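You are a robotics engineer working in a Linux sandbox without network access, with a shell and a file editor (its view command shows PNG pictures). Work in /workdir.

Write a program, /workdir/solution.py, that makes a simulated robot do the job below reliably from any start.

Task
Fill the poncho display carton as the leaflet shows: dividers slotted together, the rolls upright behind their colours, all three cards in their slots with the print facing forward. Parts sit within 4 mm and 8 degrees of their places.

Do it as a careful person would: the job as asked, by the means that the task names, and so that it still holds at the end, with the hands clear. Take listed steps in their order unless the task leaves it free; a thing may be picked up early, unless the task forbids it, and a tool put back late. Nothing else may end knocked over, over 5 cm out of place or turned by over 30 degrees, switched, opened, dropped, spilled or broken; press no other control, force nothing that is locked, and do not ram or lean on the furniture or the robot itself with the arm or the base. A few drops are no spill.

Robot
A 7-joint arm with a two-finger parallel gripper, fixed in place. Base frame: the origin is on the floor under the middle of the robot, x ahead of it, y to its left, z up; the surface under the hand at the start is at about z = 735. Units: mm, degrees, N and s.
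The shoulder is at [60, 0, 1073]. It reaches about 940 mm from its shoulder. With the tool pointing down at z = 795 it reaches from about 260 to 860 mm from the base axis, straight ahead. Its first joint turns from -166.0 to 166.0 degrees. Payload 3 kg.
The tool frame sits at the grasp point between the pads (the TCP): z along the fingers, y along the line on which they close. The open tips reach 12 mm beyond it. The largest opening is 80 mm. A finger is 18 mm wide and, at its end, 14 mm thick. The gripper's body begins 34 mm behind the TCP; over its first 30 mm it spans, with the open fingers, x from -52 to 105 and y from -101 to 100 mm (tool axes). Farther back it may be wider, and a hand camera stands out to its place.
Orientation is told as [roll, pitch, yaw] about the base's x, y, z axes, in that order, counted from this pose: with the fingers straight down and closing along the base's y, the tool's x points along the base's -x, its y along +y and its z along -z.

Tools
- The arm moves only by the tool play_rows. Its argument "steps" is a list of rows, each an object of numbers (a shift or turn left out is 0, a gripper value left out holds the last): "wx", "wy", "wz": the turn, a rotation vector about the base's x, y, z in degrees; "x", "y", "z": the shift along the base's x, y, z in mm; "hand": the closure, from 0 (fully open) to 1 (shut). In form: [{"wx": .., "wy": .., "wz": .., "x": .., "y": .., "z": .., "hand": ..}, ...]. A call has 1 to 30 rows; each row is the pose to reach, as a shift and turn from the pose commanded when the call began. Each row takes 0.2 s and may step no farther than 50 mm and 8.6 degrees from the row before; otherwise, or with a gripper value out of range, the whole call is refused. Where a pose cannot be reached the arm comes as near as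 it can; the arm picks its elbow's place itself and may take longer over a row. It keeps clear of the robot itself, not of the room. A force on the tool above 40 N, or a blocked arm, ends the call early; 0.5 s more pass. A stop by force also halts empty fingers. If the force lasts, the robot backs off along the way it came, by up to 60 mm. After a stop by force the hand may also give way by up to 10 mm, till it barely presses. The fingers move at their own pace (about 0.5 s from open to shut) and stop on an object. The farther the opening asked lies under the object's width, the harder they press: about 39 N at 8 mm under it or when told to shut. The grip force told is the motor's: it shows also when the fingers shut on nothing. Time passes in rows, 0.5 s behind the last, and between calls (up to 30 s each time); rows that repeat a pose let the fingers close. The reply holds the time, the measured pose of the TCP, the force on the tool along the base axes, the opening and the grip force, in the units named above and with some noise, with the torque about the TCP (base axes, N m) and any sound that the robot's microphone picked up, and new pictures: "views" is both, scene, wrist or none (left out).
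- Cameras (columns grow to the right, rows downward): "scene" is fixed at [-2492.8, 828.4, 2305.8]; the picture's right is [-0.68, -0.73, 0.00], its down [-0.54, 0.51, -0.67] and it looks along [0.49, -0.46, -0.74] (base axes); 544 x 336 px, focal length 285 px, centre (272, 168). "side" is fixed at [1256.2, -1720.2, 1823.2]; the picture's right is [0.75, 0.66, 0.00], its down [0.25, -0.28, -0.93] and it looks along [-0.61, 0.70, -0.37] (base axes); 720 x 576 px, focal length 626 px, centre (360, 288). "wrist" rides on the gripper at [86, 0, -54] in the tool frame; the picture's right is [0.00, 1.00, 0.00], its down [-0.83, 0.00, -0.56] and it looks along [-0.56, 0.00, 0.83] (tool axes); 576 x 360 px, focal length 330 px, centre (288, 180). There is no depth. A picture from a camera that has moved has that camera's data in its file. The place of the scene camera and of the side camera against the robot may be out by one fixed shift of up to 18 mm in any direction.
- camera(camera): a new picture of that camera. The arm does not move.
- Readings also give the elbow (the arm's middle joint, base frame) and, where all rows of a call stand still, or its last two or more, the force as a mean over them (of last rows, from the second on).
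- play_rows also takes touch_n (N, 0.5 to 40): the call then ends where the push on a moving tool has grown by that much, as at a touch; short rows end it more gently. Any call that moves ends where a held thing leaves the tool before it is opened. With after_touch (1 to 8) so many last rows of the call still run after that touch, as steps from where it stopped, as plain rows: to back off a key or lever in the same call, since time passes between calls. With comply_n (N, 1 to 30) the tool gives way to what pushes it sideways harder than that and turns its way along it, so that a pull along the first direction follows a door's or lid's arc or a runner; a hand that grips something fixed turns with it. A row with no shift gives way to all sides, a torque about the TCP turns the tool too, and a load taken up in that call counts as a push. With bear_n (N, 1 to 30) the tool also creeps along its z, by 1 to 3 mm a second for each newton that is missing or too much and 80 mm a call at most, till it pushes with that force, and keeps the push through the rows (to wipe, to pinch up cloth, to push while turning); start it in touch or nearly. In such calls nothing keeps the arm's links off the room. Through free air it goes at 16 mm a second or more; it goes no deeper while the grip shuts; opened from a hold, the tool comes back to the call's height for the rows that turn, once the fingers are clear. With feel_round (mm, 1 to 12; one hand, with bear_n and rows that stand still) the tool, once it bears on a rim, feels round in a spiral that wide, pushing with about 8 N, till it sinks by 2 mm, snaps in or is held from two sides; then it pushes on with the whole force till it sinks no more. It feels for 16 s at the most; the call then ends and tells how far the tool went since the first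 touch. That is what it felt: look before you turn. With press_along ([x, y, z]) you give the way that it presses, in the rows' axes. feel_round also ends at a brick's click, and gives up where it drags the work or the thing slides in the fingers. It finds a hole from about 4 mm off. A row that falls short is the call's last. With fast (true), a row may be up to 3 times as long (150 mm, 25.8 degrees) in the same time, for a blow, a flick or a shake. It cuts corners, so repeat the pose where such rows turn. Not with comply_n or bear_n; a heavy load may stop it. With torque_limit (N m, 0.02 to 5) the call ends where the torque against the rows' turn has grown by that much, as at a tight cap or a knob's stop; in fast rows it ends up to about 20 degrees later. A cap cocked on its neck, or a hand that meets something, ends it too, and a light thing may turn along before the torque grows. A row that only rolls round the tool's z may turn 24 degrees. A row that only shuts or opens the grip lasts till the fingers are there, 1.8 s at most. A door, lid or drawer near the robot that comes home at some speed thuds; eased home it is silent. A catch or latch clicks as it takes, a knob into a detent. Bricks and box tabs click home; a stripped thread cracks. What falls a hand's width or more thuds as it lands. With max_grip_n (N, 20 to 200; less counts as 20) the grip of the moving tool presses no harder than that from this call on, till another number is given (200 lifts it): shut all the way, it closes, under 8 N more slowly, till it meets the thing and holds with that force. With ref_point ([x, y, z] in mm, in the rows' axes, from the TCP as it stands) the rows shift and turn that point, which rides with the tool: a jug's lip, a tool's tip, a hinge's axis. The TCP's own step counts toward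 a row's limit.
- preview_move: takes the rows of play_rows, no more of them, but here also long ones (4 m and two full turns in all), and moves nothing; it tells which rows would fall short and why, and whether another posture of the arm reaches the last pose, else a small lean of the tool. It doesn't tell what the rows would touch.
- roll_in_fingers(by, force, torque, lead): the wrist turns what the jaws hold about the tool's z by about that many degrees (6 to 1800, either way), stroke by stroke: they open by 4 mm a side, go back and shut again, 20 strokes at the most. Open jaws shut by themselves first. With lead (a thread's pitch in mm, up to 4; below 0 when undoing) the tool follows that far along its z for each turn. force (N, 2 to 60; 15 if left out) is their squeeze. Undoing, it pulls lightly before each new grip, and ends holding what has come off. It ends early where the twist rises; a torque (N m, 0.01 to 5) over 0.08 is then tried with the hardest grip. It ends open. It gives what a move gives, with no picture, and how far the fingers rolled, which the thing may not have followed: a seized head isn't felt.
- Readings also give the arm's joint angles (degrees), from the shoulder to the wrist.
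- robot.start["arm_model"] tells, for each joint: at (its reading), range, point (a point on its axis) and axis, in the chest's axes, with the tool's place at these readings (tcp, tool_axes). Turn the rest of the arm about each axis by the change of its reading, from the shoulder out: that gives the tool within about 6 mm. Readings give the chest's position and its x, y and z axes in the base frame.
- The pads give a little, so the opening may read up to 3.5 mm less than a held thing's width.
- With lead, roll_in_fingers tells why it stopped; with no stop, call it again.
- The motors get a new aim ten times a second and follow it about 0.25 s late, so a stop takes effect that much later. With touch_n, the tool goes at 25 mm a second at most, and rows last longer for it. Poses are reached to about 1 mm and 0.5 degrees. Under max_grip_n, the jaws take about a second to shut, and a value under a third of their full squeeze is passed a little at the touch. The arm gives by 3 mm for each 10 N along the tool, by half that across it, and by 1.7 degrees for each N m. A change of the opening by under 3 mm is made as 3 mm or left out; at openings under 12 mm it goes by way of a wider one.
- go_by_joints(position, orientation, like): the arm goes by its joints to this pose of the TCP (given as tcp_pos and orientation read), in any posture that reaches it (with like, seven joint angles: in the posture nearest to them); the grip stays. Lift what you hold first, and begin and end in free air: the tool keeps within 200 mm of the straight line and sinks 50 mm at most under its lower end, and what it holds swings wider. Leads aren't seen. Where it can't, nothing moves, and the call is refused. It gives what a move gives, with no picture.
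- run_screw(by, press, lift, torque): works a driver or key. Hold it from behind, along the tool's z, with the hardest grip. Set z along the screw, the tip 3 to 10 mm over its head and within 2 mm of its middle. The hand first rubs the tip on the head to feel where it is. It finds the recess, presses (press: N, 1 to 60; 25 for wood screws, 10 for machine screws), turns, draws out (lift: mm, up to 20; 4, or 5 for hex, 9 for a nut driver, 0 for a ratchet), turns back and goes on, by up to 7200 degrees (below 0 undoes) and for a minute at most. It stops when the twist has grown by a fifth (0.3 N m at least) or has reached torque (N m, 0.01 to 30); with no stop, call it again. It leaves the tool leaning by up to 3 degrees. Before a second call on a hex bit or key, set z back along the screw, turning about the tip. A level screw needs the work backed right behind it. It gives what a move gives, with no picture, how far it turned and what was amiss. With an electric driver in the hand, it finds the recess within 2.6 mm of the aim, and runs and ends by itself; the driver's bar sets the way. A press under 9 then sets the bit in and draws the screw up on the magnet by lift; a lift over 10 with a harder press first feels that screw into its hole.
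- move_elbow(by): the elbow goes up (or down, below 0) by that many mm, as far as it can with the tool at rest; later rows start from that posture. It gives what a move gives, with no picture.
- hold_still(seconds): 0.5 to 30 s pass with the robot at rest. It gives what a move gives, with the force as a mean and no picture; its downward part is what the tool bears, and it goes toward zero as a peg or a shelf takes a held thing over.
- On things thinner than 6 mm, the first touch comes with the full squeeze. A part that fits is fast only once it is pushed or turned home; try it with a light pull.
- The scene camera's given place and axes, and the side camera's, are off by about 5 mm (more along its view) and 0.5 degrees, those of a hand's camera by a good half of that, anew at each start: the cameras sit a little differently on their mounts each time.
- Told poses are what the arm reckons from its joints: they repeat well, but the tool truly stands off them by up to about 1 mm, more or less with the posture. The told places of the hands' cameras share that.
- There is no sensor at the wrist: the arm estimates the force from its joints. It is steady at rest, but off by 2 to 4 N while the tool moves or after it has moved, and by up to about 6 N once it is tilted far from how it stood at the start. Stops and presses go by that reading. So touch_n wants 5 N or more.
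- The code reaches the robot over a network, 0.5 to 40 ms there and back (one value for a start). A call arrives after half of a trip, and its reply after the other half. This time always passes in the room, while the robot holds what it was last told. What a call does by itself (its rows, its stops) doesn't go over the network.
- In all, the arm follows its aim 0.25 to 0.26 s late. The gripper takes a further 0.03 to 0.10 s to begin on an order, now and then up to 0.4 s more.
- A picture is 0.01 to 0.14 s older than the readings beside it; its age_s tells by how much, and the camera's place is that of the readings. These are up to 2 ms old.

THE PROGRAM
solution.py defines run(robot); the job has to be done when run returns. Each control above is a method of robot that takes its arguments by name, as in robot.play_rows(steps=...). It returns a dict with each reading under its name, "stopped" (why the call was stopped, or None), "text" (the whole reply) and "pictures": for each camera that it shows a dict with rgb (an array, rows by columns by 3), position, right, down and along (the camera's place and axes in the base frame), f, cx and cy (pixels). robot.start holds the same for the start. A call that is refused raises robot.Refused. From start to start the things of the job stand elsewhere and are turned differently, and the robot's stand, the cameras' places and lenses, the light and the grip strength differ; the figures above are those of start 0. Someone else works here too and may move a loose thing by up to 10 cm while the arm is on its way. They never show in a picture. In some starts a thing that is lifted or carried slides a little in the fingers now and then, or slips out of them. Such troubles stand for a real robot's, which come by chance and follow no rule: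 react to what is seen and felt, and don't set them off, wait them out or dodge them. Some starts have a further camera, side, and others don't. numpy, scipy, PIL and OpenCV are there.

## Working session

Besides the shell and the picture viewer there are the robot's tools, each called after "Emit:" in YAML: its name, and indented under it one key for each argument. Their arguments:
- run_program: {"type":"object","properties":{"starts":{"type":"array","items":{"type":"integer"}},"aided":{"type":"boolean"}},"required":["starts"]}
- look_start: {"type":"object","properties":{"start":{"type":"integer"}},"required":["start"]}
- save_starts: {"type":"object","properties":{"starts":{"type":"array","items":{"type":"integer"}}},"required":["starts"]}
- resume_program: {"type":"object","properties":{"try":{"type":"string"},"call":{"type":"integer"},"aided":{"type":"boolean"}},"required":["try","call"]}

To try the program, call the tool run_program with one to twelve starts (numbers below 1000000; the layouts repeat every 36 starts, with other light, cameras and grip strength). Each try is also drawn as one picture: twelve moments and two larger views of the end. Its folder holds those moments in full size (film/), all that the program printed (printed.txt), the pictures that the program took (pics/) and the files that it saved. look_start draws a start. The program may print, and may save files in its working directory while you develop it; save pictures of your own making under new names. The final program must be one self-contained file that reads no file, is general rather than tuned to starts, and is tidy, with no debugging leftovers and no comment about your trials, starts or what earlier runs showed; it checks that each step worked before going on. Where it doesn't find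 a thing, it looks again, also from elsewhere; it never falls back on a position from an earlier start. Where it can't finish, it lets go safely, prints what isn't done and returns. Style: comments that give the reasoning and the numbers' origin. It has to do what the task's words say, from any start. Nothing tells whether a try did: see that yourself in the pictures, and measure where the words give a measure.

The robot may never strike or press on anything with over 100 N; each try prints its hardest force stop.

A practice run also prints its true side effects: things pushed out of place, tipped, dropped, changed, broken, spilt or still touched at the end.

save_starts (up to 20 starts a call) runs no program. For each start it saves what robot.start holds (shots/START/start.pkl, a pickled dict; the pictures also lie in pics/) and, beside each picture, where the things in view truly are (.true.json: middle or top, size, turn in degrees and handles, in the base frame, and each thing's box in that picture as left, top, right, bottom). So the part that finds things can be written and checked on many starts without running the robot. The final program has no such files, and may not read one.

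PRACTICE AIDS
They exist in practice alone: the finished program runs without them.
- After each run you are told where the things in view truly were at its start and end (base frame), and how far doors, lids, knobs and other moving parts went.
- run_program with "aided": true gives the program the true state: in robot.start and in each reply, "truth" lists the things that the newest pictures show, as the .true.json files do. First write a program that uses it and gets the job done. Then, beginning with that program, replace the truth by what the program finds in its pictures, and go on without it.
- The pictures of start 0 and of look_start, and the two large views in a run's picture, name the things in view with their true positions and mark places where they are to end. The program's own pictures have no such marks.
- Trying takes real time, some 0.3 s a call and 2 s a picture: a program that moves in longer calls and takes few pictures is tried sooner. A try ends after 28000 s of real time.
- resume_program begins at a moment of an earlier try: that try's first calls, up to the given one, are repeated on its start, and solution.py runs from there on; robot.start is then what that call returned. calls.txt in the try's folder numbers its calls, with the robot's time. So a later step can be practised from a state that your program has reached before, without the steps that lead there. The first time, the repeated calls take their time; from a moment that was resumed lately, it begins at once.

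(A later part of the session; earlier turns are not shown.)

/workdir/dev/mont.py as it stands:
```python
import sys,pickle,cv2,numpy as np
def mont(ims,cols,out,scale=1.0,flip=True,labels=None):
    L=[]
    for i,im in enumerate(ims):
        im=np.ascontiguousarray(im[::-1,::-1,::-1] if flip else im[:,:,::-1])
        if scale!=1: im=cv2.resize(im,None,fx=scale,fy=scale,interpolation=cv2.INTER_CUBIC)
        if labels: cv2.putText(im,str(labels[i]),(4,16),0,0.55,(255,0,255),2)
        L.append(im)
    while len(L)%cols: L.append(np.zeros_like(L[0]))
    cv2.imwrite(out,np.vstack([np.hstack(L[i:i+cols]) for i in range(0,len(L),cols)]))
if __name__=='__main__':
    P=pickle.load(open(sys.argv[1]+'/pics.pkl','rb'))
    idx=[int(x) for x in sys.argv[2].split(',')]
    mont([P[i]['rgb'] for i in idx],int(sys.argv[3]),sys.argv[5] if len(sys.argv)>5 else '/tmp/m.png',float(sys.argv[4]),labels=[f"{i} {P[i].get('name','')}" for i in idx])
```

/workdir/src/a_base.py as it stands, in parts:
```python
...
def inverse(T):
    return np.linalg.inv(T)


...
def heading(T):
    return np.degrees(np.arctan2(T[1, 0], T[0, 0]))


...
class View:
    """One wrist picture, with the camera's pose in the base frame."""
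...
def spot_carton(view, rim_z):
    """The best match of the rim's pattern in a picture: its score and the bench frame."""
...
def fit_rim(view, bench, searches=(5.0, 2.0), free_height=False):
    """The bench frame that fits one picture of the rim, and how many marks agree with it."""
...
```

Emit:
run_program:
  starts: [0,10,19,28,32,12]

```text
start 0: the program ran to its end; ended at 68 s after 38 calls; force stops 0; side effects: none; picture: runs/009_start0/film.png
truly, at the start (base frame, mm): long divider middle [95.0, 555.0, 774.0], turned -45.0 degrees; long divider middle [126.0, 585.0, 774.0], turned -45.0 degrees; short divider middle [156.0, 616.0, 774.0], turned -45.0 degrees; short divider middle [187.0, 646.0, 774.0], turned -45.0 degrees; short divider middle [217.0, 677.0, 774.0], turned -45.0 degrees; yellow poncho roll middle [549.0, 119.0, 796.0], turned -36.0 degrees; yellow poncho roll middle [611.0, 281.0, 796.0], turned 65.0 degrees; yellow poncho roll middle [433.0, 235.0, 796.0], turned -70.0 degrees; red poncho roll middle [607.0, 177.0, 796.0], turned -35.0 degrees; red poncho roll middle [665.0, 351.0, 796.0], turned -50.0 degrees; red poncho roll middle [491.0, 293.0, 796.0], turned -69.0 degrees; blue poncho roll middle [665.0, 235.0, 796.0], turned -34.0 degrees; blue poncho roll middle [491.0, 177.0, 796.0], turned -53.0 degrees; blue poncho roll middle [549.0, 351.0, 796.0], turned -68.0 degrees; green poncho roll middle [722.0, 282.0, 796.0], turned 55.0 degrees; green poncho roll middle [549.0, 235.0, 796.0], turned -52.0 degrees
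truly, at the end (base frame, mm): long divider middle [95.0, 555.0, 774.0], turned -45.0 degrees; long divider middle [126.0, 585.0, 774.0], turned -45.0 degrees; short divider middle [156.0, 616.0, 774.0], turned -45.0 degrees; short divider middle [187.0, 646.0, 774.0], turned -45.0 degrees; short divider middle [217.0, 677.0, 774.0], turned -45.0 degrees; yellow poncho roll middle [549.0, 119.0, 796.0], turned -36.0 degrees; yellow poncho roll middle [611.0, 281.0, 796.0], turned 65.0 degrees; yellow poncho roll middle [433.0, 235.0, 796.0], turned -70.0 degrees; red poncho roll middle [607.0, 177.0, 796.0], turned -35.0 degrees; red poncho roll middle [665.0, 351.0, 796.0], turned -50.0 degrees; red poncho roll middle [491.0, 293.0, 796.0], turned -69.0 degrees; blue poncho roll middle [665.0, 235.0, 796.0], turned -34.0 degrees; blue poncho roll middle [491.0, 177.0, 796.0], turned -53.0 degrees; blue poncho roll middle [549.0, 351.0, 796.0], turned -68.0 degrees; green poncho roll middle [722.0, 282.0, 796.0], turned 55.0 degrees; green poncho roll middle [549.0, 235.0, 796.0], turned -52.0 degrees
 4 cal [ 285.3  357.2 1028.5] [ 56.3 -23.3   2.1 152.4  -2.1  41.2  14.6] 17.3
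  n 66 [-0.64 -0.2   0.56]
90 (np.float64(499.00538806641276), np.float64(-88.45309864008408)) True
pic 5 cal [450.8 413.9 994.7] [ 37.6   8.6   9.3 119.6  -1.9  52.  -87. ] 21.4
  n 68 [ 1.86 -3.94  0.34]
90 (np.float64(537.0028181957049), np.float64(-75.57518619549893)) True
pic 6 cal [376.6 487.6 988.3] [ 84.4  17.6 -21.2 109.8 -24.   65.9 -59.1] 24.5
  n 68 [ 1.93 -3.68  1.52]
135 (np.float64(552.6215142835727), np.float64(-131.51948297672442)) True
pic 7 cal [473.1 468.  994.7] [  47.    17.2    1.8  107.2   -0.9   55.5 -131. ] 27.9
  n 67 [ 4.07 -4.12  0.78]
180 (np.float64(572.5623348853994), np.float64(-171.7924162868508)) True
pic 8 cal [446.6 518.7 986.1] [  50.7   21.7    3.   101.8   -1.6   56.6 -170.6] 30.6
  n 68 [ 5.82 -2.37  0.39]
180 (np.float64(426.8469811550955), np.float64(-169.50943974446378)) True
pic 9 cal [395.8 467.9 970.9] [  24.5    6.9   29.2  133.8  -16.9   21.2 -157.2] 33.2
  n 68 [ 5.38 -2.13  1.39]
mount [-1.51  2.66  1.76] [ 0.07  0.1  -0.05] bench [398.95 469.45 745.04] 45.127593743236986 0.14734747546524402
66 [-0.11  0.1   0.  ] 0.019
66 [-0.06  0.15  0.  ] 0.022
68 [0.17 0.   0.  ] -0.027
68 [-0.12  0.11  0.  ] -0.079
68 [0.08 0.09 0.  ] -0.034
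68 [ 0.14 -0.06  0.  ] 0.035
67 [-0.15 -0.17  0.  ] -0.033
68 [ 0.16 -0.24  0.  ] 0.033
68 [-0.1   0.03  0.  ] 0.028
(np.float64(497.2898322929574), np.float64(-21.517614578798486))
pic 11 rolls [ 512.5  201.3 1077.7] [ 26.5  -3.8  -1.3 120.3  -3.7  72.8 -18.6] 38.4
(np.float64(392.79325960080905), np.float64(-167.86171399582167))
pic 12 rolls [ 540.5  234.6 1056.3] [  44.5  -10.6  -18.5  140.6  -17.9   26.  -154.9] 43.2
(np.float64(546.9967146125819), np.float64(-49.541442513520906))
pic 13 rack [133.4 543.3 898.3] [ 94.8  26.5  -5.4 107.9 -22.5  72.  -33.7] 47.8
(np.float64(638.5480926653506), np.float64(-54.51494403548156))
pic 14 rack [196.1 634.6 897.7] [ 95.1  43.  -13.3  81.9 -17.2  78.6 -44.7] 50.2
(np.float64(730.4132618568607), np.float64(-57.80913932342759))
(np.float64(685.5349111706457), np.float64(-59.05436529697829))
pic 15 rack [260.5 703.5 924.8] [ 87.3  51.6 -14.9  62.2  -5.4  78.2 -56.6] 52.5
(np.float64(746.2813792208398), np.float64(-62.28082343171792))
(np.float64(710.6401710194575), np.float64(-62.99908777657555))
push True None [ -0.01 -99.84  65.56] [-1.0, 1.9, 0.9]
pic 16 after [350.3 421.5 977.9] [ 49.    0.9   6.4 132.4  -0.2  46.7  10.5] 67.9
after n 41 [-0.22  0.    0.  ]

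start 10: the program ran to its end; ended at 60 s after 34 calls; force stops 0; side effects: none; picture: runs/009_start10/film.png
truly, at the start (base frame, mm): long divider middle [202.0, 590.0, 774.0], turned -45.0 degrees; long divider middle [232.0, 621.0, 774.0], turned -45.0 degrees; short divider middle [262.0, 651.0, 774.0], turned -45.0 degrees; short divider middle [293.0, 682.0, 774.0], turned -45.0 degrees; short divider middle [323.0, 712.0, 774.0], turned -45.0 degrees; yellow poncho roll middle [655.0, 154.0, 796.0], turned -36.0 degrees; yellow poncho roll middle [713.0, 328.0, 796.0], turned -51.0 degrees; yellow poncho roll middle [539.0, 270.0, 796.0], turned -70.0 degrees; red poncho roll middle [713.0, 212.0, 796.0], turned -35.0 degrees; red poncho roll middle [771.0, 386.0, 796.0], turned -50.0 degrees; red poncho roll middle [597.0, 328.0, 796.0], turned -69.0 degrees; blue poncho roll middle [760.0, 278.0, 796.0], turned -64.0 degrees; blue poncho roll middle [597.0, 212.0, 796.0], turned -53.0 degrees; blue poncho roll middle [655.0, 386.0, 796.0], turned -68.0 degrees; green poncho roll middle [829.0, 328.0, 796.0], turned -33.0 degrees; green poncho roll middle [655.0, 270.0, 796.0], turned -52.0 degrees
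truly, at the end (base frame, mm): long divider middle [202.0, 590.0, 774.0], turned -45.0 degrees; long divider middle [232.0, 621.0, 774.0], turned -45.0 degrees; short divider middle [262.0, 651.0, 774.0], turned -45.0 degrees; short divider middle [293.0, 682.0, 774.0], turned -45.0 degrees; short divider middle [323.0, 712.0, 774.0], turned -45.0 degrees; yellow poncho roll middle [655.0, 154.0, 796.0], turned -36.0 degrees; yellow poncho roll middle [713.0, 328.0, 796.0], turned -51.0 degrees; yellow poncho roll middle [539.0, 270.0, 796.0], turned -70.0 degrees; red poncho roll middle [713.0, 212.0, 796.0], turned -35.0 degrees; red poncho roll middle [771.0, 386.0, 796.0], turned -50.0 degrees; red poncho roll middle [597.0, 328.0, 796.0], turned -69.0 degrees; blue poncho roll middle [760.0, 278.0, 796.0], turned -64.0 degrees; blue poncho roll middle [597.0, 212.0, 796.0], turned -53.0 degrees; blue poncho roll middle [654.0, 385.0, 796.0], turned -71.0 degrees; green poncho roll middle [829.0, 328.0, 796.0], turned -33.0 degrees; green poncho roll middle [655.0, 270.0, 796.0], turned -52.0 degrees
0.1 ]
0 (np.float64(423.8051926940982), np.float64(5.497985838615449)) True
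pic 3 cal [ 393.   396.7 1034.7] [ 50.4  -7.1  -0.2 135.4  -1.5  41.7   6.6] 12.4
  n 64 [-1.57 -0.23 -0.13]
90 (np.float64(601.3396540658127), np.float64(-92.44798428233759)) True
pic 4 cal [ 558.6  451.7 1000.8] [ 39.3  25.3   3.3  93.9  -1.4  60.8 -91.6] 16.4
  n 68 [ 0.66 -2.8  -0.4 ]
90 (np.float64(619.6156728787972), np.float64(-81.1205224995451)) True
pic 5 cal [485.2 526.9 994.6] [ 72.9  32.1 -18.3  87.7 -21.2  69.5 -68.9] 18.9
  n 68 [ 0.7   0.05 -0.8 ]
135 (np.float64(653.8788572997262), np.float64(-135.48875960260074)) True
pic 6 cal [ 581.9  506.5 1000.5] [  43.5   36.2    1.    76.4   -0.8   67.4 -135. ] 22.1
  n 67 [ 1.82 -3.01 -0.6 ]
180 (np.float64(670.2915984764466), np.float64(-176.2897846932563)) True
pic 7 cal [554.8 557.3 993. ] [  41.7   41.2   10.    69.8   -7.2   69.6 -172.9] 24.7
  n 62 [ 2.01 -2.38 -1.12]
180 (np.float64(523.821740729792), np.float64(-175.38971251106716)) True
pic 8 cal [503.9 506.7 977.5] [  28.9   20.8   20.6  113.1  -17.    28.2 -164.1] 27.6
  n 66 [ 1.16 -2.05 -0.89]
mount [ 0.95 -1.09  4.54] [ 0.08 -0.28 -0.34] bench [506.68 506.83 745.67] 45.02389160807911 0.20576884075706622
66 [-0.03  0.12  0.  ] -0.049
66 [-0.14 -0.    0.  ] -0.009
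68 [ 0.21 -0.05  0.  ] -0.017
64 [-0.3  -0.04  0.  ] -0.092
68 [0.04 0.02 0.  ] 0.020
68 [-0.07  0.24  0.  ] 0.034
67 [-0.02 -0.25  0.  ] -0.024
58 [-0.39 -0.1   0.  ] -0.071
63 [ 0.24 -0.03  0.  ] 0.052
(np.float64(600.278330698937), np.float64(-22.320470194887122))
pic 10 rolls [ 620.   238.4 1078.6] [ 33.   16.1 -10.1  94.7  -0.8  78.5 -21.7] 32.7
(np.float64(499.9126171882281), np.float64(-169.12323181052824))
pic 11 rolls [ 648.4  271.7 1056.2] [  10.3    8.4   15.   118.8  -12.8   28.8 -160.5] 37.6
(np.float64(589.3860423021785), np.float64(-58.39921339785374))
pic 12 rack [241.1 581.2 899.2] [ 94.3  34.6 -16.4  96.8 -19.5  70.9 -46.1] 41.9
(np.float64(689.3022138840006), np.float64(-61.748449691790455))
pic 13 rack [303.9 672.6 898.9] [ 90.1  56.9 -21.8  60.3 -10.9  83.1 -57.2] 44.6
(np.float64(785.1878577431011), np.float64(-64.00132052001675))
(np.float64(748.4513243000702), np.float64(-65.54341356719624))
(np.float64(807.0520678194363), np.float64(-67.94587990158004))
(np.float64(778.4612886896971), np.float64(-68.96247438633986))
push True None [  0.16 -99.8   65.53] [-1.0, 0.3, 2.7]
pic 14 after [458.3 460.7 984.6] [ 49.7  15.6  -0.6 111.1   0.1  53.5   3.8] 59.7
after n 44 [-0.2  0.   0. ]

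start 19: the program ran to its end; ended at 55 s after 34 calls; force stops 1, the hardest at 40 N; side effects: none; picture: runs/009_start19/film.png
truly, at the start (base frame, mm): long divider middle [166.0, 626.0, 774.0], turned -45.0 degrees; long divider middle [197.0, 656.0, 774.0], turned -45.0 degrees; short divider middle [227.0, 687.0, 774.0], turned -45.0 degrees; short divider middle [257.0, 717.0, 774.0], turned -45.0 degrees; short divider middle [288.0, 747.0, 774.0], turned -45.0 degrees; yellow poncho roll middle [619.0, 189.0, 796.0], turned -36.0 degrees; yellow poncho roll middle [677.0, 363.0, 796.0], turned -51.0 degrees; yellow poncho roll middle [503.0, 305.0, 796.0], turned -70.0 degrees; red poncho roll middle [677.0, 247.0, 796.0], turned -35.0 degrees; red poncho roll middle [735.0, 421.0, 796.0], turned -50.0 degrees; red poncho roll middle [561.0, 363.0, 796.0], turned -69.0 degrees; blue poncho roll middle [735.0, 305.0, 796.0], turned -34.0 degrees; blue poncho roll middle [561.0, 247.0, 796.0], turned -53.0 degrees; blue poncho roll middle [619.0, 421.0, 796.0], turned -68.0 degrees; green poncho roll middle [807.0, 375.0, 796.0], turned -33.0 degrees; green poncho roll middle [619.0, 305.0, 796.0], turned -52.0 degrees
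truly, at the end (base frame, mm): long divider middle [166.0, 626.0, 774.0], turned -45.0 degrees; long divider middle [197.0, 656.0, 774.0], turned -45.0 degrees; short divider middle [227.0, 687.0, 774.0], turned -45.0 degrees; short divider middle [257.0, 717.0, 774.0], turned -45.0 degrees; short divider middle [288.0, 747.0, 774.0], turned -45.0 degrees; yellow poncho roll middle [619.0, 190.0, 796.0], turned -36.0 degrees; yellow poncho roll middle [677.0, 363.0, 796.0], turned -51.0 degrees; yellow poncho roll middle [503.0, 305.0, 796.0], turned -70.0 degrees; red poncho roll middle [677.0, 247.0, 796.0], turned -35.0 degrees; red poncho roll middle [735.0, 421.0, 796.0], turned -50.0 degrees; red poncho roll middle [561.0, 363.0, 796.0], turned -69.0 degrees; blue poncho roll middle [735.0, 305.0, 796.0], turned -34.0 degrees; blue poncho roll middle [561.0, 247.0, 796.0], turned -53.0 degrees; blue poncho roll middle [619.0, 421.0, 796.0], turned -68.0 degrees; green poncho roll middle [807.0, 375.0, 796.0], turned -33.0 degrees; green poncho roll middle [619.0, 305.0, 796.0], turned -52.0 degrees
4435803394481), np.float64(-88.54242426379747)) True
pic 4 cal [525.3 485.7 993.4] [ 43.   25.8   3.7  94.4  -1.8  60.  -87.3] 15.9
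  n 68 [-2.48  3.11  0.08]
90 (np.float64(632.3981241180608), np.float64(-77.55571612578012)) True
pic 5 cal [451.9 560.  987.3] [ 75.1  35.  -16.8  83.6 -20.1  72.4 -66.4] 18.5
  n 68 [-2.35  1.94 -0.6 ]
135 (np.float64(653.5354649129304), np.float64(-131.87740598075615)) True
pic 6 cal [548.9 539.9 993.1] [  46.3   36.7    2.    76.8   -1.2   66.4 -131.2] 21.6
  n 68 [-3.32  2.1   0.1 ]
180 (np.float64(673.3349627436158), np.float64(-172.79137669692255)) True
pic 7 cal [522.1 591.  985.3] [  49.2   42.6    4.2   68.1   -2.9   69.6 -171.4] 24.3
  n 68 [-3.81  0.6   0.53]
180 (np.float64(528.3007657603159), np.float64(-171.02484662018955)) True
pic 8 cal [470.4 540.  969.5] [  30.9   22.8   22.9  111.6  -22.3   29.  -156.3] 27.1
  n 68 [-3.48  0.32 -0.37]
mount [-1.18 -2.28 -1.42] [-0.24  0.13 -0.27] bench [469.37 539.91 744.49] 45.121663626038455 0.16187990618564754
66 [ 0.09 -0.27  0.  ] 0.068
66 [0.07 0.17 0.  ] 0.026
68 [-0.17  0.05  0.  ] 0.043
68 [-0.29  0.13  0.  ] -0.042
68 [0.   0.23 0.  ] -0.005
68 [ 0.13 -0.23  0.  ] 0.026
68 [0.22 0.19 0.  ] -0.015
68 [-0.24  0.07  0.  ] -0.019
68 [-0.05 -0.22  0.  ] -0.026
(np.float64(583.1308331772315), np.float64(-17.97213724112379))
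pic 10 rolls [ 583.2  271.4 1077.6] [ 34.9  12.8  -7.3  99.2  -1.4  77.6 -16.9] 32.2
(np.float64(483.7544620024393), np.float64(-164.61056670317745))
pic 11 rolls [ 611.   305.1 1055.6] [  12.7    5.7   16.8  122.3  -16.2   28.9 -153.3] 37.0
(np.float64(618.1554532403735), np.float64(-55.20650066845937))
pic 12 rack [203.5 614.1 897.5] [ 95.5  39.2 -14.1  88.5 -18.   75.5 -44.3] 41.2
(np.float64(715.2647363756653), np.float64(-58.901872748038954))
(np.float64(673.4879301866475), np.float64(-60.54229487463593))
pic 13 rack [283.9 687.7 904.1] [ 86.9  50.1 -16.5  68.3  -4.9  73.  -58.2] 43.4
(np.float64(809.6895711627366), np.float64(-61.41028581855875))
(np.float64(769.3284583312442), np.float64(-62.57533778928871))
(np.float64(828.9570567146998), np.float64(-65.34997806320757))
(np.float64(796.9592657315094), np.float64(-66.01813210052077))
push False stopped in row 5: the force on the tool changed by as much as was asked; the commanded pose now lies on the row's line, as far along as the tool got [  0.07 -73.64  76.51] [-0.5, -2.3, 1.6]
pic 14 after [425.3 494.1 976.5] [ 54.3  17.1  -0.8 110.3   0.3  52.7   8.3] 54.8
after n 68 [ 0.18 -0.86  0.  ]

start 28: the program ran to its end; ended at 65 s after 38 calls; force stops 0; side effects: none; picture: runs/009_start28/film.png
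truly, at the start (base frame, mm): long divider middle [95.0, 484.0, 774.0], turned -45.0 degrees; long divider middle [126.0, 515.0, 774.0], turned -45.0 degrees; short divider middle [156.0, 545.0, 774.0], turned -45.0 degrees; short divider middle [187.0, 576.0, 774.0], turned -45.0 degrees; short divider middle [217.0, 606.0, 774.0], turned -45.0 degrees; yellow poncho roll middle [549.0, 48.0, 796.0], turned -36.0 degrees; yellow poncho roll middle [607.0, 222.0, 796.0], turned -51.0 degrees; yellow poncho roll middle [433.0, 164.0, 796.0], turned -70.0 degrees; red poncho roll middle [607.0, 106.0, 796.0], turned -35.0 degrees; red poncho roll middle [665.0, 280.0, 796.0], turned -50.0 degrees; red poncho roll middle [491.0, 222.0, 796.0], turned -69.0 degrees; blue poncho roll middle [665.0, 164.0, 796.0], turned -34.0 degrees; blue poncho roll middle [491.0, 106.0, 796.0], turned -53.0 degrees; blue poncho roll middle [549.0, 280.0, 796.0], turned -68.0 degrees; green poncho roll middle [743.0, 214.0, 796.0], turned 66.0 degrees; green poncho roll middle [549.0, 164.0, 796.0], turned -52.0 degrees
truly, at the end (base frame, mm): long divider middle [95.0, 484.0, 774.0], turned -45.0 degrees; long divider middle [126.0, 515.0, 774.0], turned -45.0 degrees; short divider middle [156.0, 545.0, 774.0], turned -45.0 degrees; short divider middle [187.0, 576.0, 774.0], turned -45.0 degrees; short divider middle [217.0, 606.0, 774.0], turned -45.0 degrees; yellow poncho roll middle [549.0, 48.0, 796.0], turned -36.0 degrees; yellow poncho roll middle [607.0, 222.0, 796.0], turned -51.0 degrees; yellow poncho roll middle [433.0, 164.0, 796.0], turned -70.0 degrees; red poncho roll middle [607.0, 106.0, 796.0], turned -35.0 degrees; red poncho roll middle [665.0, 280.0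, 796.0], turned -50.0 degrees; red poncho roll middle [491.0, 222.0, 796.0], turned -69.0 degrees; blue poncho roll middle [665.0, 164.0, 796.0], turned -34.0 degrees; blue poncho roll middle [491.0, 106.0, 796.0], turned -53.0 degrees; blue poncho roll middle [549.0, 280.0, 796.0], turned -68.0 degrees; green poncho roll middle [743.0, 214.0, 796.0], turned 66.0 degrees; green poncho roll middle [549.0, 164.0, 796.0], turned -52.0 degrees
2646416), np.float64(6.642383691227366)) True
pic 3 cal [ 288.9  288.8 1030.2] [ 51.  -34.7   1.  161.1  -0.9  43.7   7.2] 13.6
  n 68 [-0.05 -0.42 -0.57]
90 (np.float64(456.19566409806373), np.float64(-93.9257494961087)) True
pic 4 cal [454.1 345.1 996. ] [ 40.8   1.2   0.4 128.9  -0.1  49.9 -93.7] 17.7
  n 67 [-0.87  1.18 -1.49]
90 (np.float64(477.0595343942668), np.float64(-79.04996244825588)) True
pic 5 cal [380.1 418.9 989.9] [ 75.6   7.2 -14.9 123.  -30.6  62.4 -57.2] 20.4
  n 68 [-0.77  0.88 -2.47]
135 (np.float64(507.4711844741211), np.float64(-136.32292892925605)) True
pic 6 cal [476.4 399.6 996.2] [  37.5    9.7    6.5  117.8   -1.4   52.6 -135.4] 24.0
  n 68 [-1.83  0.93 -1.12]
180 (np.float64(523.0078534573768), np.float64(-176.04277284945064)) True
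pic 7 cal [449.9 450.5 988.3] [  46.6   13.2    2.7  114.    -0.8   53.  -175.3] 26.7
  n 68 [-2.8  -0.07 -1.6 ]
180 (np.float64(375.20926581459844), np.float64(-174.84909643789746)) True
pic 8 cal [399.  399.7 972.3] [  46.9   -1.9    2.7  144.4   -4.7   17.7 -171.4] 29.2
  n 67 [-2.58 -0.38 -2.33]
mount [ 1.56 -0.46 -1.22] [ 0.16 -0.24  0.16] bench [399.24 398.63 745.01] 44.89747373013785 0.19471981451654896
67 [-0.17 -0.06  0.  ] 0.018
67 [-0.03 -0.06  0.  ] 0.011
68 [0.32 0.26 0.  ] -0.048
68 [-0.32  0.06  0.  ] 0.022
68 [-0.04 -0.04  0.  ] 0.013
68 [ 0.01 -0.08  0.  ] 0.013
68 [0.14 0.05 0.  ] -0.025
68 [-0.01  0.12  0.  ] 0.012
67 [ 0.01 -0.22  0.  ] -0.019
(np.float64(472.8196127224687), np.float64(-29.300941658313803))
pic 10 rolls [ 511.8  129.9 1078. ] [ 22.2  -8.5  -4.2 125.7  -5.6  71.6 -24.7] 34.5
(np.float64(365.31860642407383), np.float64(-175.6695465341535))
pic 11 rolls [ 540.6  163.2 1055.6] [  39.5  -15.9  -21.6  146.1  -17.2   24.4 -163.1] 39.5
(np.float64(477.8117088408001), np.float64(-49.29063851958273))
pic 12 rack [134.4 473.7 897.9] [ 97.7  16.7  -8.7 123.5 -23.4  66.6 -31.7] 44.2
(np.float64(569.1902935876901), np.float64(-54.82907999472906))
pic 13 rack [196.8 564.8 897.7] [ 97.7  31.1 -15.5 102.3 -19.5  70.6 -41.8] 46.5
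(np.float64(661.3396221200545), np.float64(-58.387914364948415))
pic 14 rack [242.3 652.2 918. ] [ 99.9  48.5 -26.7  73.8  -8.3  80.6 -53.9] 49.0
(np.float64(677.9387541935491), np.float64(-63.24460541930392))
pic 15 rack [298.5 659.  944.4] [ 94.5  50.7 -26.8  66.4  -8.9  83.5 -58.9] 50.9
push True None [  0.41 -99.98  65.49] [-0.2, 1.5, 0.2]
pic 16 after [352.9 353.4 979.6] [ 44.7  -7.7   5.7 142.2   1.   45.5   4.8] 64.8
after n 43 [ 0.33 -0.    0.  ]

start 32: the program ran to its end; ended at 74 s after 42 calls; force stops 0; side effects: none; picture: runs/009_start32/film.png
truly, at the start (base frame, mm): long divider middle [460.0, 225.0, 774.0], turned -90.0 degrees; long divider middle [503.0, 225.0, 774.0], turned -90.0 degrees; short divider middle [546.0, 225.0, 774.0], turned -90.0 degrees; short divider middle [589.0, 225.0, 774.0], turned -90.0 degrees; short divider middle [632.0, 225.0, 774.0], turned -90.0 degrees; yellow poncho roll middle [472.0, -404.0, 796.0], turned -81.0 degrees; yellow poncho roll middle [636.0, -322.0, 796.0], turned -96.0 degrees; yellow poncho roll middle [472.0, -240.0, 796.0], turned -115.0 degrees; red poncho roll middle [554.0, -404.0, 796.0], turned -80.0 degrees; red poncho roll middle [718.0, -322.0, 796.0], turned -95.0 degrees; red poncho roll middle [554.0, -240.0, 796.0], turned -114.0 degrees; blue poncho roll middle [636.0, -404.0, 796.0], turned -79.0 degrees; blue poncho roll middle [472.0, -322.0, 796.0], turned -98.0 degrees; blue poncho roll middle [636.0, -240.0, 796.0], turned -113.0 degrees; green poncho roll middle [718.0, -404.0, 796.0], turned -78.0 degrees; green poncho roll middle [554.0, -322.0, 796.0], turned -97.0 degrees
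truly, at the end (base frame, mm): long divider middle [460.0, 225.0, 774.0], turned -90.0 degrees; long divider middle [503.0, 225.0, 774.0], turned -90.0 degrees; short divider middle [546.0, 225.0, 774.0], turned -90.0 degrees; short divider middle [589.0, 225.0, 774.0], turned -90.0 degrees; short divider middle [632.0, 225.0, 774.0], turned -90.0 degrees; yellow poncho roll middle [472.0, -404.0, 796.0], turned -81.0 degrees; yellow poncho roll middle [636.0, -322.0, 796.0], turned -96.0 degrees; yellow poncho roll middle [472.0, -240.0, 796.0], turned -115.0 degrees; red poncho roll middle [554.0, -404.0, 796.0], turned -80.0 degrees; red poncho roll middle [718.0, -322.0, 796.0], turned -95.0 degrees; red poncho roll middle [554.0, -240.0, 796.0], turned -114.0 degrees; blue poncho roll middle [636.0, -404.0, 796.0], turned -79.0 degrees; blue poncho roll middle [472.0, -322.0, 796.0], turned -98.0 degrees; blue poncho roll middle [636.0, -240.0, 796.0], turned -113.0 degrees; green poncho roll middle [718.0, -404.0, 796.0], turned -78.0 degrees; green poncho roll middle [554.0, -322.0, 796.0], turned -97.0 degrees
loat64(-7.181705640719599)) True
pic 5 cal [ 457.7  -47.4 1031.6] [ -7.3 -28.    0.2 155.8   2.   42.3  -8.6] 21.3
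  n 66 [-1.63  0.03 -1.31]
90 (np.float64(499.5962914196455), np.float64(-102.74180959083672)) True
pic 6 cal [ 615.5 -124.2  997.6] [ -15.6    8.1    3.   119.6   -0.5   52.2 -102.4] 25.1
  n 68 [-1.76 -3.78 -1.37]
90 (np.float64(484.995803314843), np.float64(-87.64315526049532)) True
pic 7 cal [614.7 -20.  991.1] [ 26.5   9.4 -21.4 121.3 -31.9  57.1 -65.5] 28.1
  n 68 [-1.88 -2.94 -0.92]
135 (np.float64(547.0013445669608), np.float64(-144.5876217556087)) True
pic 8 cal [ 669.8 -102.   997.9] [  -9.    16.    -0.6  108.4    0.2   55.5 -144.5] 31.6
  n 67 [ 0.19 -5.09 -1.27]
180 (np.float64(554.9185185396948), np.float64(-184.42692621462743)) True
pic 9 cal [686.5 -47.2 989.9] [  -7.8   18.4    3.8  106.2   -1.5   55.5 -183.4] 34.1
  n 68 [ 2.25 -4.78 -1.17]
180 (np.float64(407.53645598828535), np.float64(-185.6899052923875)) True
pic 10 cal [613.8 -47.4 974.3] [ -29.2    2.8   24.2  138.3    2.4   19.3 -187.5] 36.6
  n 68 [ 1.39 -4.73 -1.15]
mount [-1.48  0.99  2.39] [ 0.14 -0.16  0.23] bench [615.58 -50.02 744.64] -0.2001860779188269 0.14262040460771952
66 [ 0.1  -0.15  0.  ] 0.035
66 [-0.08  0.02  0.  ] 0.042
68 [0.07 0.03 0.  ] 0.001
68 [-0.18  0.04  0.  ] -0.059
68 [0.01 0.24 0.  ] -0.011
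68 [-0.1  -0.06  0.  ] -0.006
67 [0.17 0.08 0.  ] -0.016
68 [ 0.06 -0.06  0.  ] 0.010
68 [-0.03  0.    0.  ] 0.001
(np.float64(539.5218508279888), np.float64(-35.97269344031463))
pic 12 rolls [ 504.9 -319.5 1077.6] [-35.1   4.4   1.2 110.6  -5.8  73.2 -31.8] 42.1
(np.float64(435.1045524948252), np.float64(-183.04048833972382))
pic 13 rolls [ 548.3 -316.4 1055.5] [ -11.6   -2.6  -21.4  132.8    1.    24.8 -183.7] 47.2
(np.float64(440.5338571067914), np.float64(-58.537790603084346))
pic 14 rack [481.7 191.1 897.9] [ 56.4  13.1 -23.1 130.8 -26.6  59.9 -38.9] 52.2
(np.float64(540.664916402998), np.float64(-62.64786098107348))
pic 15 rack [590.2 210.7 897.7] [ 49.8  28.  -21.9 109.4 -21.6  63.4 -48. ] 54.5
(np.float64(637.0788731331988), np.float64(-65.23933118010814))
pic 16 rack [684.5 240.4 917.8] [ 43.8  42.6 -20.   82.2 -17.5  74.2 -55.5] 56.8
(np.float64(660.4707490777289), np.float64(-69.91035608923988))
pic 17 rack [728.1 205.3 943.6] [ 44.1  47.3 -28.1  73.7 -11.3  76.6 -64.1] 58.7
push True None [   0.47 -100.28   64.96] [0.1, -0.8, 1.9]
pic 18 after [549.  -47.2 981.2] [ -5.4  -2.7  -0.2 136.1   0.4  46.5  -5.8] 74.2
after n 44 [ 0.38 -0.    0.  ]

start 12: the program ran to its end; ended at 69 s after 38 calls; force stops 1, the hardest at 45 N; side effects: none; picture: runs/009_start12/film.png
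truly, at the start (base frame, mm): long divider middle [-11.0, 590.0, 774.0], turned -45.0 degrees; long divider middle [20.0, 621.0, 774.0], turned -45.0 degrees; short divider middle [50.0, 651.0, 774.0], turned -45.0 degrees; short divider middle [81.0, 682.0, 774.0], turned -45.0 degrees; short divider middle [111.0, 712.0, 774.0], turned -45.0 degrees; yellow poncho roll middle [443.0, 154.0, 796.0], turned -36.0 degrees; yellow poncho roll middle [501.0, 328.0, 796.0], turned -51.0 degrees; yellow poncho roll middle [323.0, 291.0, 796.0], turned -38.0 degrees; red poncho roll middle [506.0, 204.0, 796.0], turned -152.0 degrees; red poncho roll middle [559.0, 386.0, 796.0], turned -50.0 degrees; red poncho roll middle [397.0, 329.0, 796.0], turned 32.0 degrees; blue poncho roll middle [559.0, 270.0, 796.0], turned -34.0 degrees; blue poncho roll middle [397.0, 209.0, 796.0], turned 143.0 degrees; blue poncho roll middle [443.0, 386.0, 796.0], turned -68.0 degrees; green poncho roll middle [617.0, 328.0, 796.0], turned -33.0 degrees; green poncho roll middle [443.0, 270.0, 796.0], turned -52.0 degrees
truly, at the end (base frame, mm): long divider middle [-11.0, 590.0, 774.0], turned -45.0 degrees; long divider middle [20.0, 621.0, 774.0], turned -45.0 degrees; short divider middle [50.0, 651.0, 774.0], turned -45.0 degrees; short divider middle [81.0, 682.0, 774.0], turned -45.0 degrees; short divider middle [111.0, 712.0, 774.0], turned -45.0 degrees; yellow poncho roll middle [443.0, 154.0, 796.0], turned -36.0 degrees; yellow poncho roll middle [501.0, 328.0, 796.0], turned -51.0 degrees; yellow poncho roll middle [323.0, 291.0, 796.0], turned -38.0 degrees; red poncho roll middle [506.0, 204.0, 796.0], turned -152.0 degrees; red poncho roll middle [559.0, 386.0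, 796.0], turned -50.0 degrees; red poncho roll middle [397.0, 329.0, 796.0], turned 32.0 degrees; blue poncho roll middle [559.0, 270.0, 796.0], turned -34.0 degrees; blue poncho roll middle [397.0, 209.0, 796.0], turned 143.0 degrees; blue poncho roll middle [443.0, 386.0, 796.0], turned -68.0 degrees; green poncho roll middle [617.0, 328.0, 796.0], turned -33.0 degrees; green poncho roll middle [443.0, 270.0, 796.0], turned -52.0 degrees
.   -0.47]
0 (np.float64(331.73900657299504), np.float64(28.29691027887276)) True
pic 5 cal [ 183.   394.9 1032.2] [ 72.8 -24.9   1.3 152.8  -6.5  43.6  33.3] 21.1
  n 68 [-1.13  0.4  -0.46]
90 (np.float64(467.950617136311), np.float64(-77.75624721591663)) True
pic 6 cal [348.3 451.4 998.3] [ 52.    2.9   5.5 126.4  -0.5  50.8 -77.5] 25.4
  n 68 [-1.41  0.01 -0.16]
90 (np.float64(544.2862182639819), np.float64(-66.3189875287066)) True
pic 7 cal [273.7 525.8 991.6] [ 89.   17.2 -14.4 108.4 -22.9  72.  -50.1] 28.3
  n 68 [-1.52  1.76 -1.05]
135 (np.float64(523.8166879155159), np.float64(-121.74393826725054)) True
pic 8 cal [370.  506.6 998. ] [  56.4   12.1    2.2  114.1   -0.3   53.7 -121.5] 31.7
  n 68 [-1.4  -0.47  0.13]
180 (np.float64(551.7552656746908), np.float64(-162.23564369639215)) True
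pic 9 cal [344.  556.5 989.8] [  60.1   17.8    3.2  107.1   -1.4   55.3 -161.3] 34.3
  n 68 [-1.26 -0.77 -0.27]
180 (np.float64(412.13198167354284), np.float64(-157.37650087406612)) True
pic 10 cal [292.8 505.3 974.9] [  42.     3.1   23.1  136.7  -20.9   22.9 -142.3] 36.9
  n 68 [-2.41 -0.97 -0.68]
mount [ 0.4  -1.88  2.59] [ 0.06 -0.18  0.37] bench [293.14 505.09 744.59] 44.756837311054205 0.13825904249115434
66 [-0.    0.06  0.  ] 0.015
66 [-0.1   0.02  0.  ] 0.030
68 [ 0.16 -0.08  0.  ] -0.020
68 [-0.11  0.1   0.  ] -0.064
68 [0.05 0.04 0.  ] -0.004
68 [-0.03  0.06  0.  ] 0.035
68 [0.01 0.04 0.  ] -0.026
68 [0.01 0.   0.  ] 0.042
68 [ 0.03 -0.16  0.  ] -0.011
(np.float64(431.703854641713), np.float64(-10.578586299360694))
pic 12 rolls [ 405.2  235.6 1077.7] [ 34.5 -16.8   0.5 134.1  -1.6  72.6  -9.2] 41.9
(np.float64(328.69875845684214), np.float64(-156.62633346945455))
pic 13 rolls [ 433.8  269.2 1055.3] [  36.   -22.9    0.6  152.8  -19.2   28.  -142.9] 46.7
(np.float64(597.2713049076414), np.float64(-40.10024484006081))
pic 14 rack [ 28.  580.8 897.6] [101.   34.   -2.1  94.8 -18.1  80.2 -28.1] 51.1
(np.float64(678.260431641629), np.float64(-46.180705673444606))
pic 15 rack [ 90.9 671.5 897.6] [ 97.5  51.   -5.8  66.1 -17.6  89.5 -37.7] 53.5
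(np.float64(763.9341621715017), np.float64(-50.317693425422846))
(np.float64(709.9697623278166), np.float64(-50.76998501384503))
(np.float64(772.4697635954504), np.float64(-54.87791698618423))
(np.float64(728.186296599051), np.float64(-54.84844681616681))
push True None [   0.27 -100.52   65.31] [-1.7, 1.4, 1.2]
pic 16 after [246.7 459.9 981.4] [ 61.   -1.9   6.9 135.2   0.4  46.6  22.8] 69.1
after n 38 [0.56 2.96 0.  ]
```

```bash
cd /workdir; tail -9 runs/009_start19/calls.txt; tail -9 runs/009_start12/calls.txt; cat > dev/lib.py <<'E'
import sys,pickle,json,time,glob; sys.path.insert(0,'src'); sys.path.insert(0,'dev')
import numpy as np,cv2
from mont import mont
np.set_printoptions(precision=2,suppress=True,linewidth=170)
def load(run): return pickle.load(open(f'runs/{run}/pics.pkl','rb'))
E
cat > /tmp/t.py <<'E'
import sys; sys.path.insert(0,'dev')
from lib import *
from a_base import *
ims=[];lab=[]
for s in (0,10,19,28,32,12):
    P=load(f'009_start{s}'); b=[p for p in P if p['name']=='bench'][0]['bench']; v=View(P[-1],P[-1]['mount'])
    sc,b1=spot_carton(v,b[2,3]+64); b1,n=fit_rim(v,b1); e=inverse(b)@b1; print(s,n,e[:3,3],heading(e))
    ims.append(P[-1]['rgb']); lab.append(s)
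mont(ims,3,'/tmp/m.png',1,labels=lab)
E
python3 /tmp/t.py
```

```text
26 43.4 s play_rows
27 45.5 s go_by_joints
28 46.6 s play_rows
29 47.8 s play_rows
30 49.2 s play_rows
31 50.9 s play_rows
32 52.6 s play_rows
33 53.9 s go_by_joints
34 54.8 s play_rows
30 53.5 s play_rows
31 56.0 s go_by_joints
32 57.3 s play_rows
33 58.4 s play_rows
34 62.4 s play_rows
35 64.1 s play_rows
36 65.6 s play_rows
37 67.4 s go_by_joints
38 69.1 s play_rows
0 66 [-0.2 -8.9  0. ] 0.1712344352585319
10 68 [-0.18 -9.06  0.  ] 0.18781906475432214
19 68 [ 0.18 -0.87  0.  ] 0.02430288350200481
28 68 [ 0.33 -9.96  0.  ] -0.04093833244488402
32 68 [ 0.37 -9.3   0.  ] -0.0008370802051831568
12 68 [  0.46 -32.78   0.  ] -0.1361253140956354
```

View /tmp/m.png

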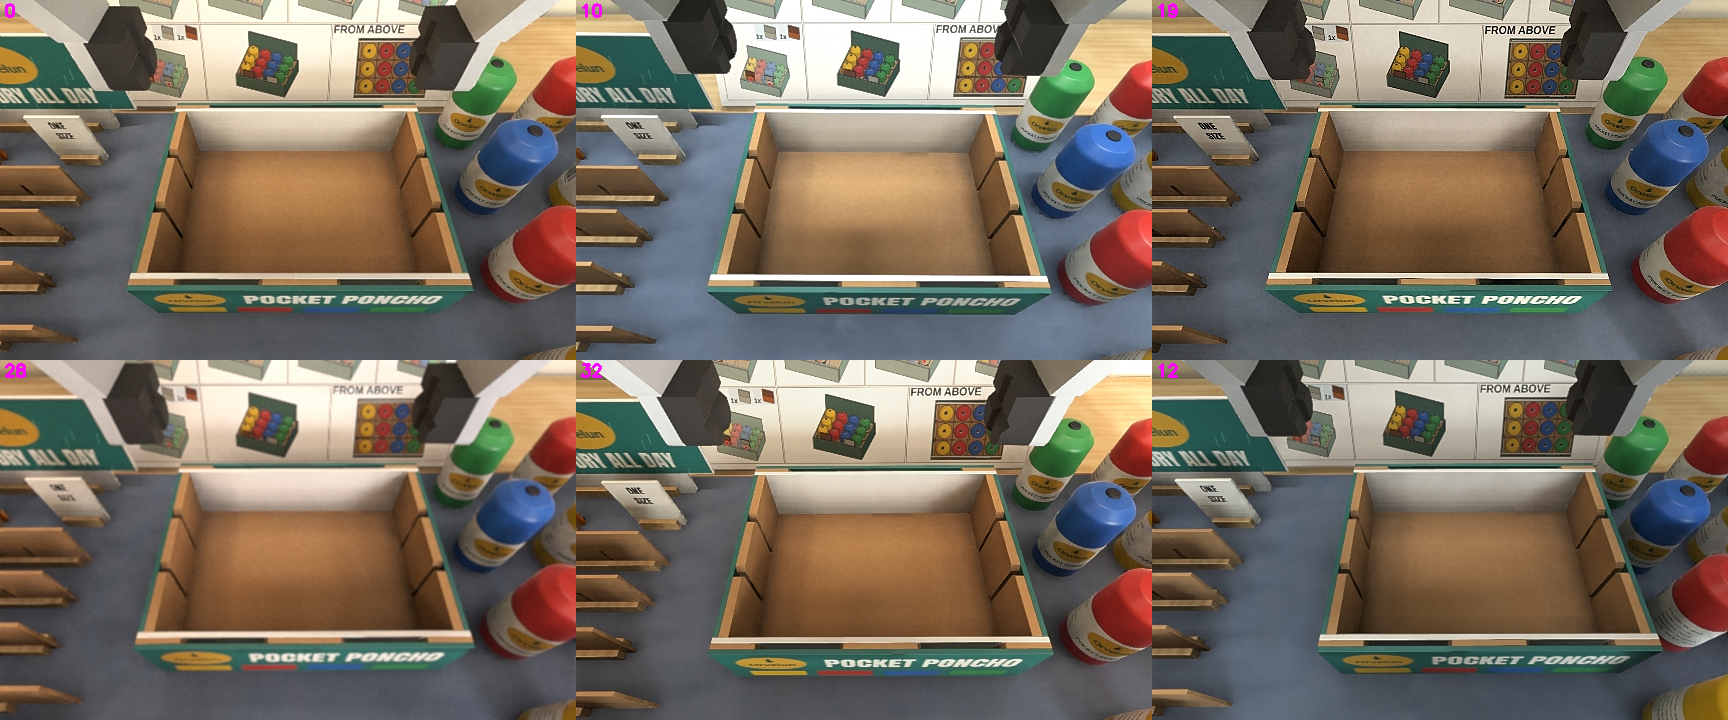

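```bash
cd /workdir; cat > /tmp/t.py <<'E'
import sys; sys.path.insert(0,'dev')
from lib import *
ims=[];lab=[]
for s,idx in ((0,(11,12,13)),(10,(10,11,13)),(28,(10,12,14)),(32,(15,16,17))):
    P=load(f'009_start{s}')
    for i in idx: ims.append(P[i]['rgb']); lab.append(f'{s}/{i}')
mont(ims,3,'/tmp/m.png',1,labels=lab)
E
python3 /tmp/t.py
```

```text
(no output)
```

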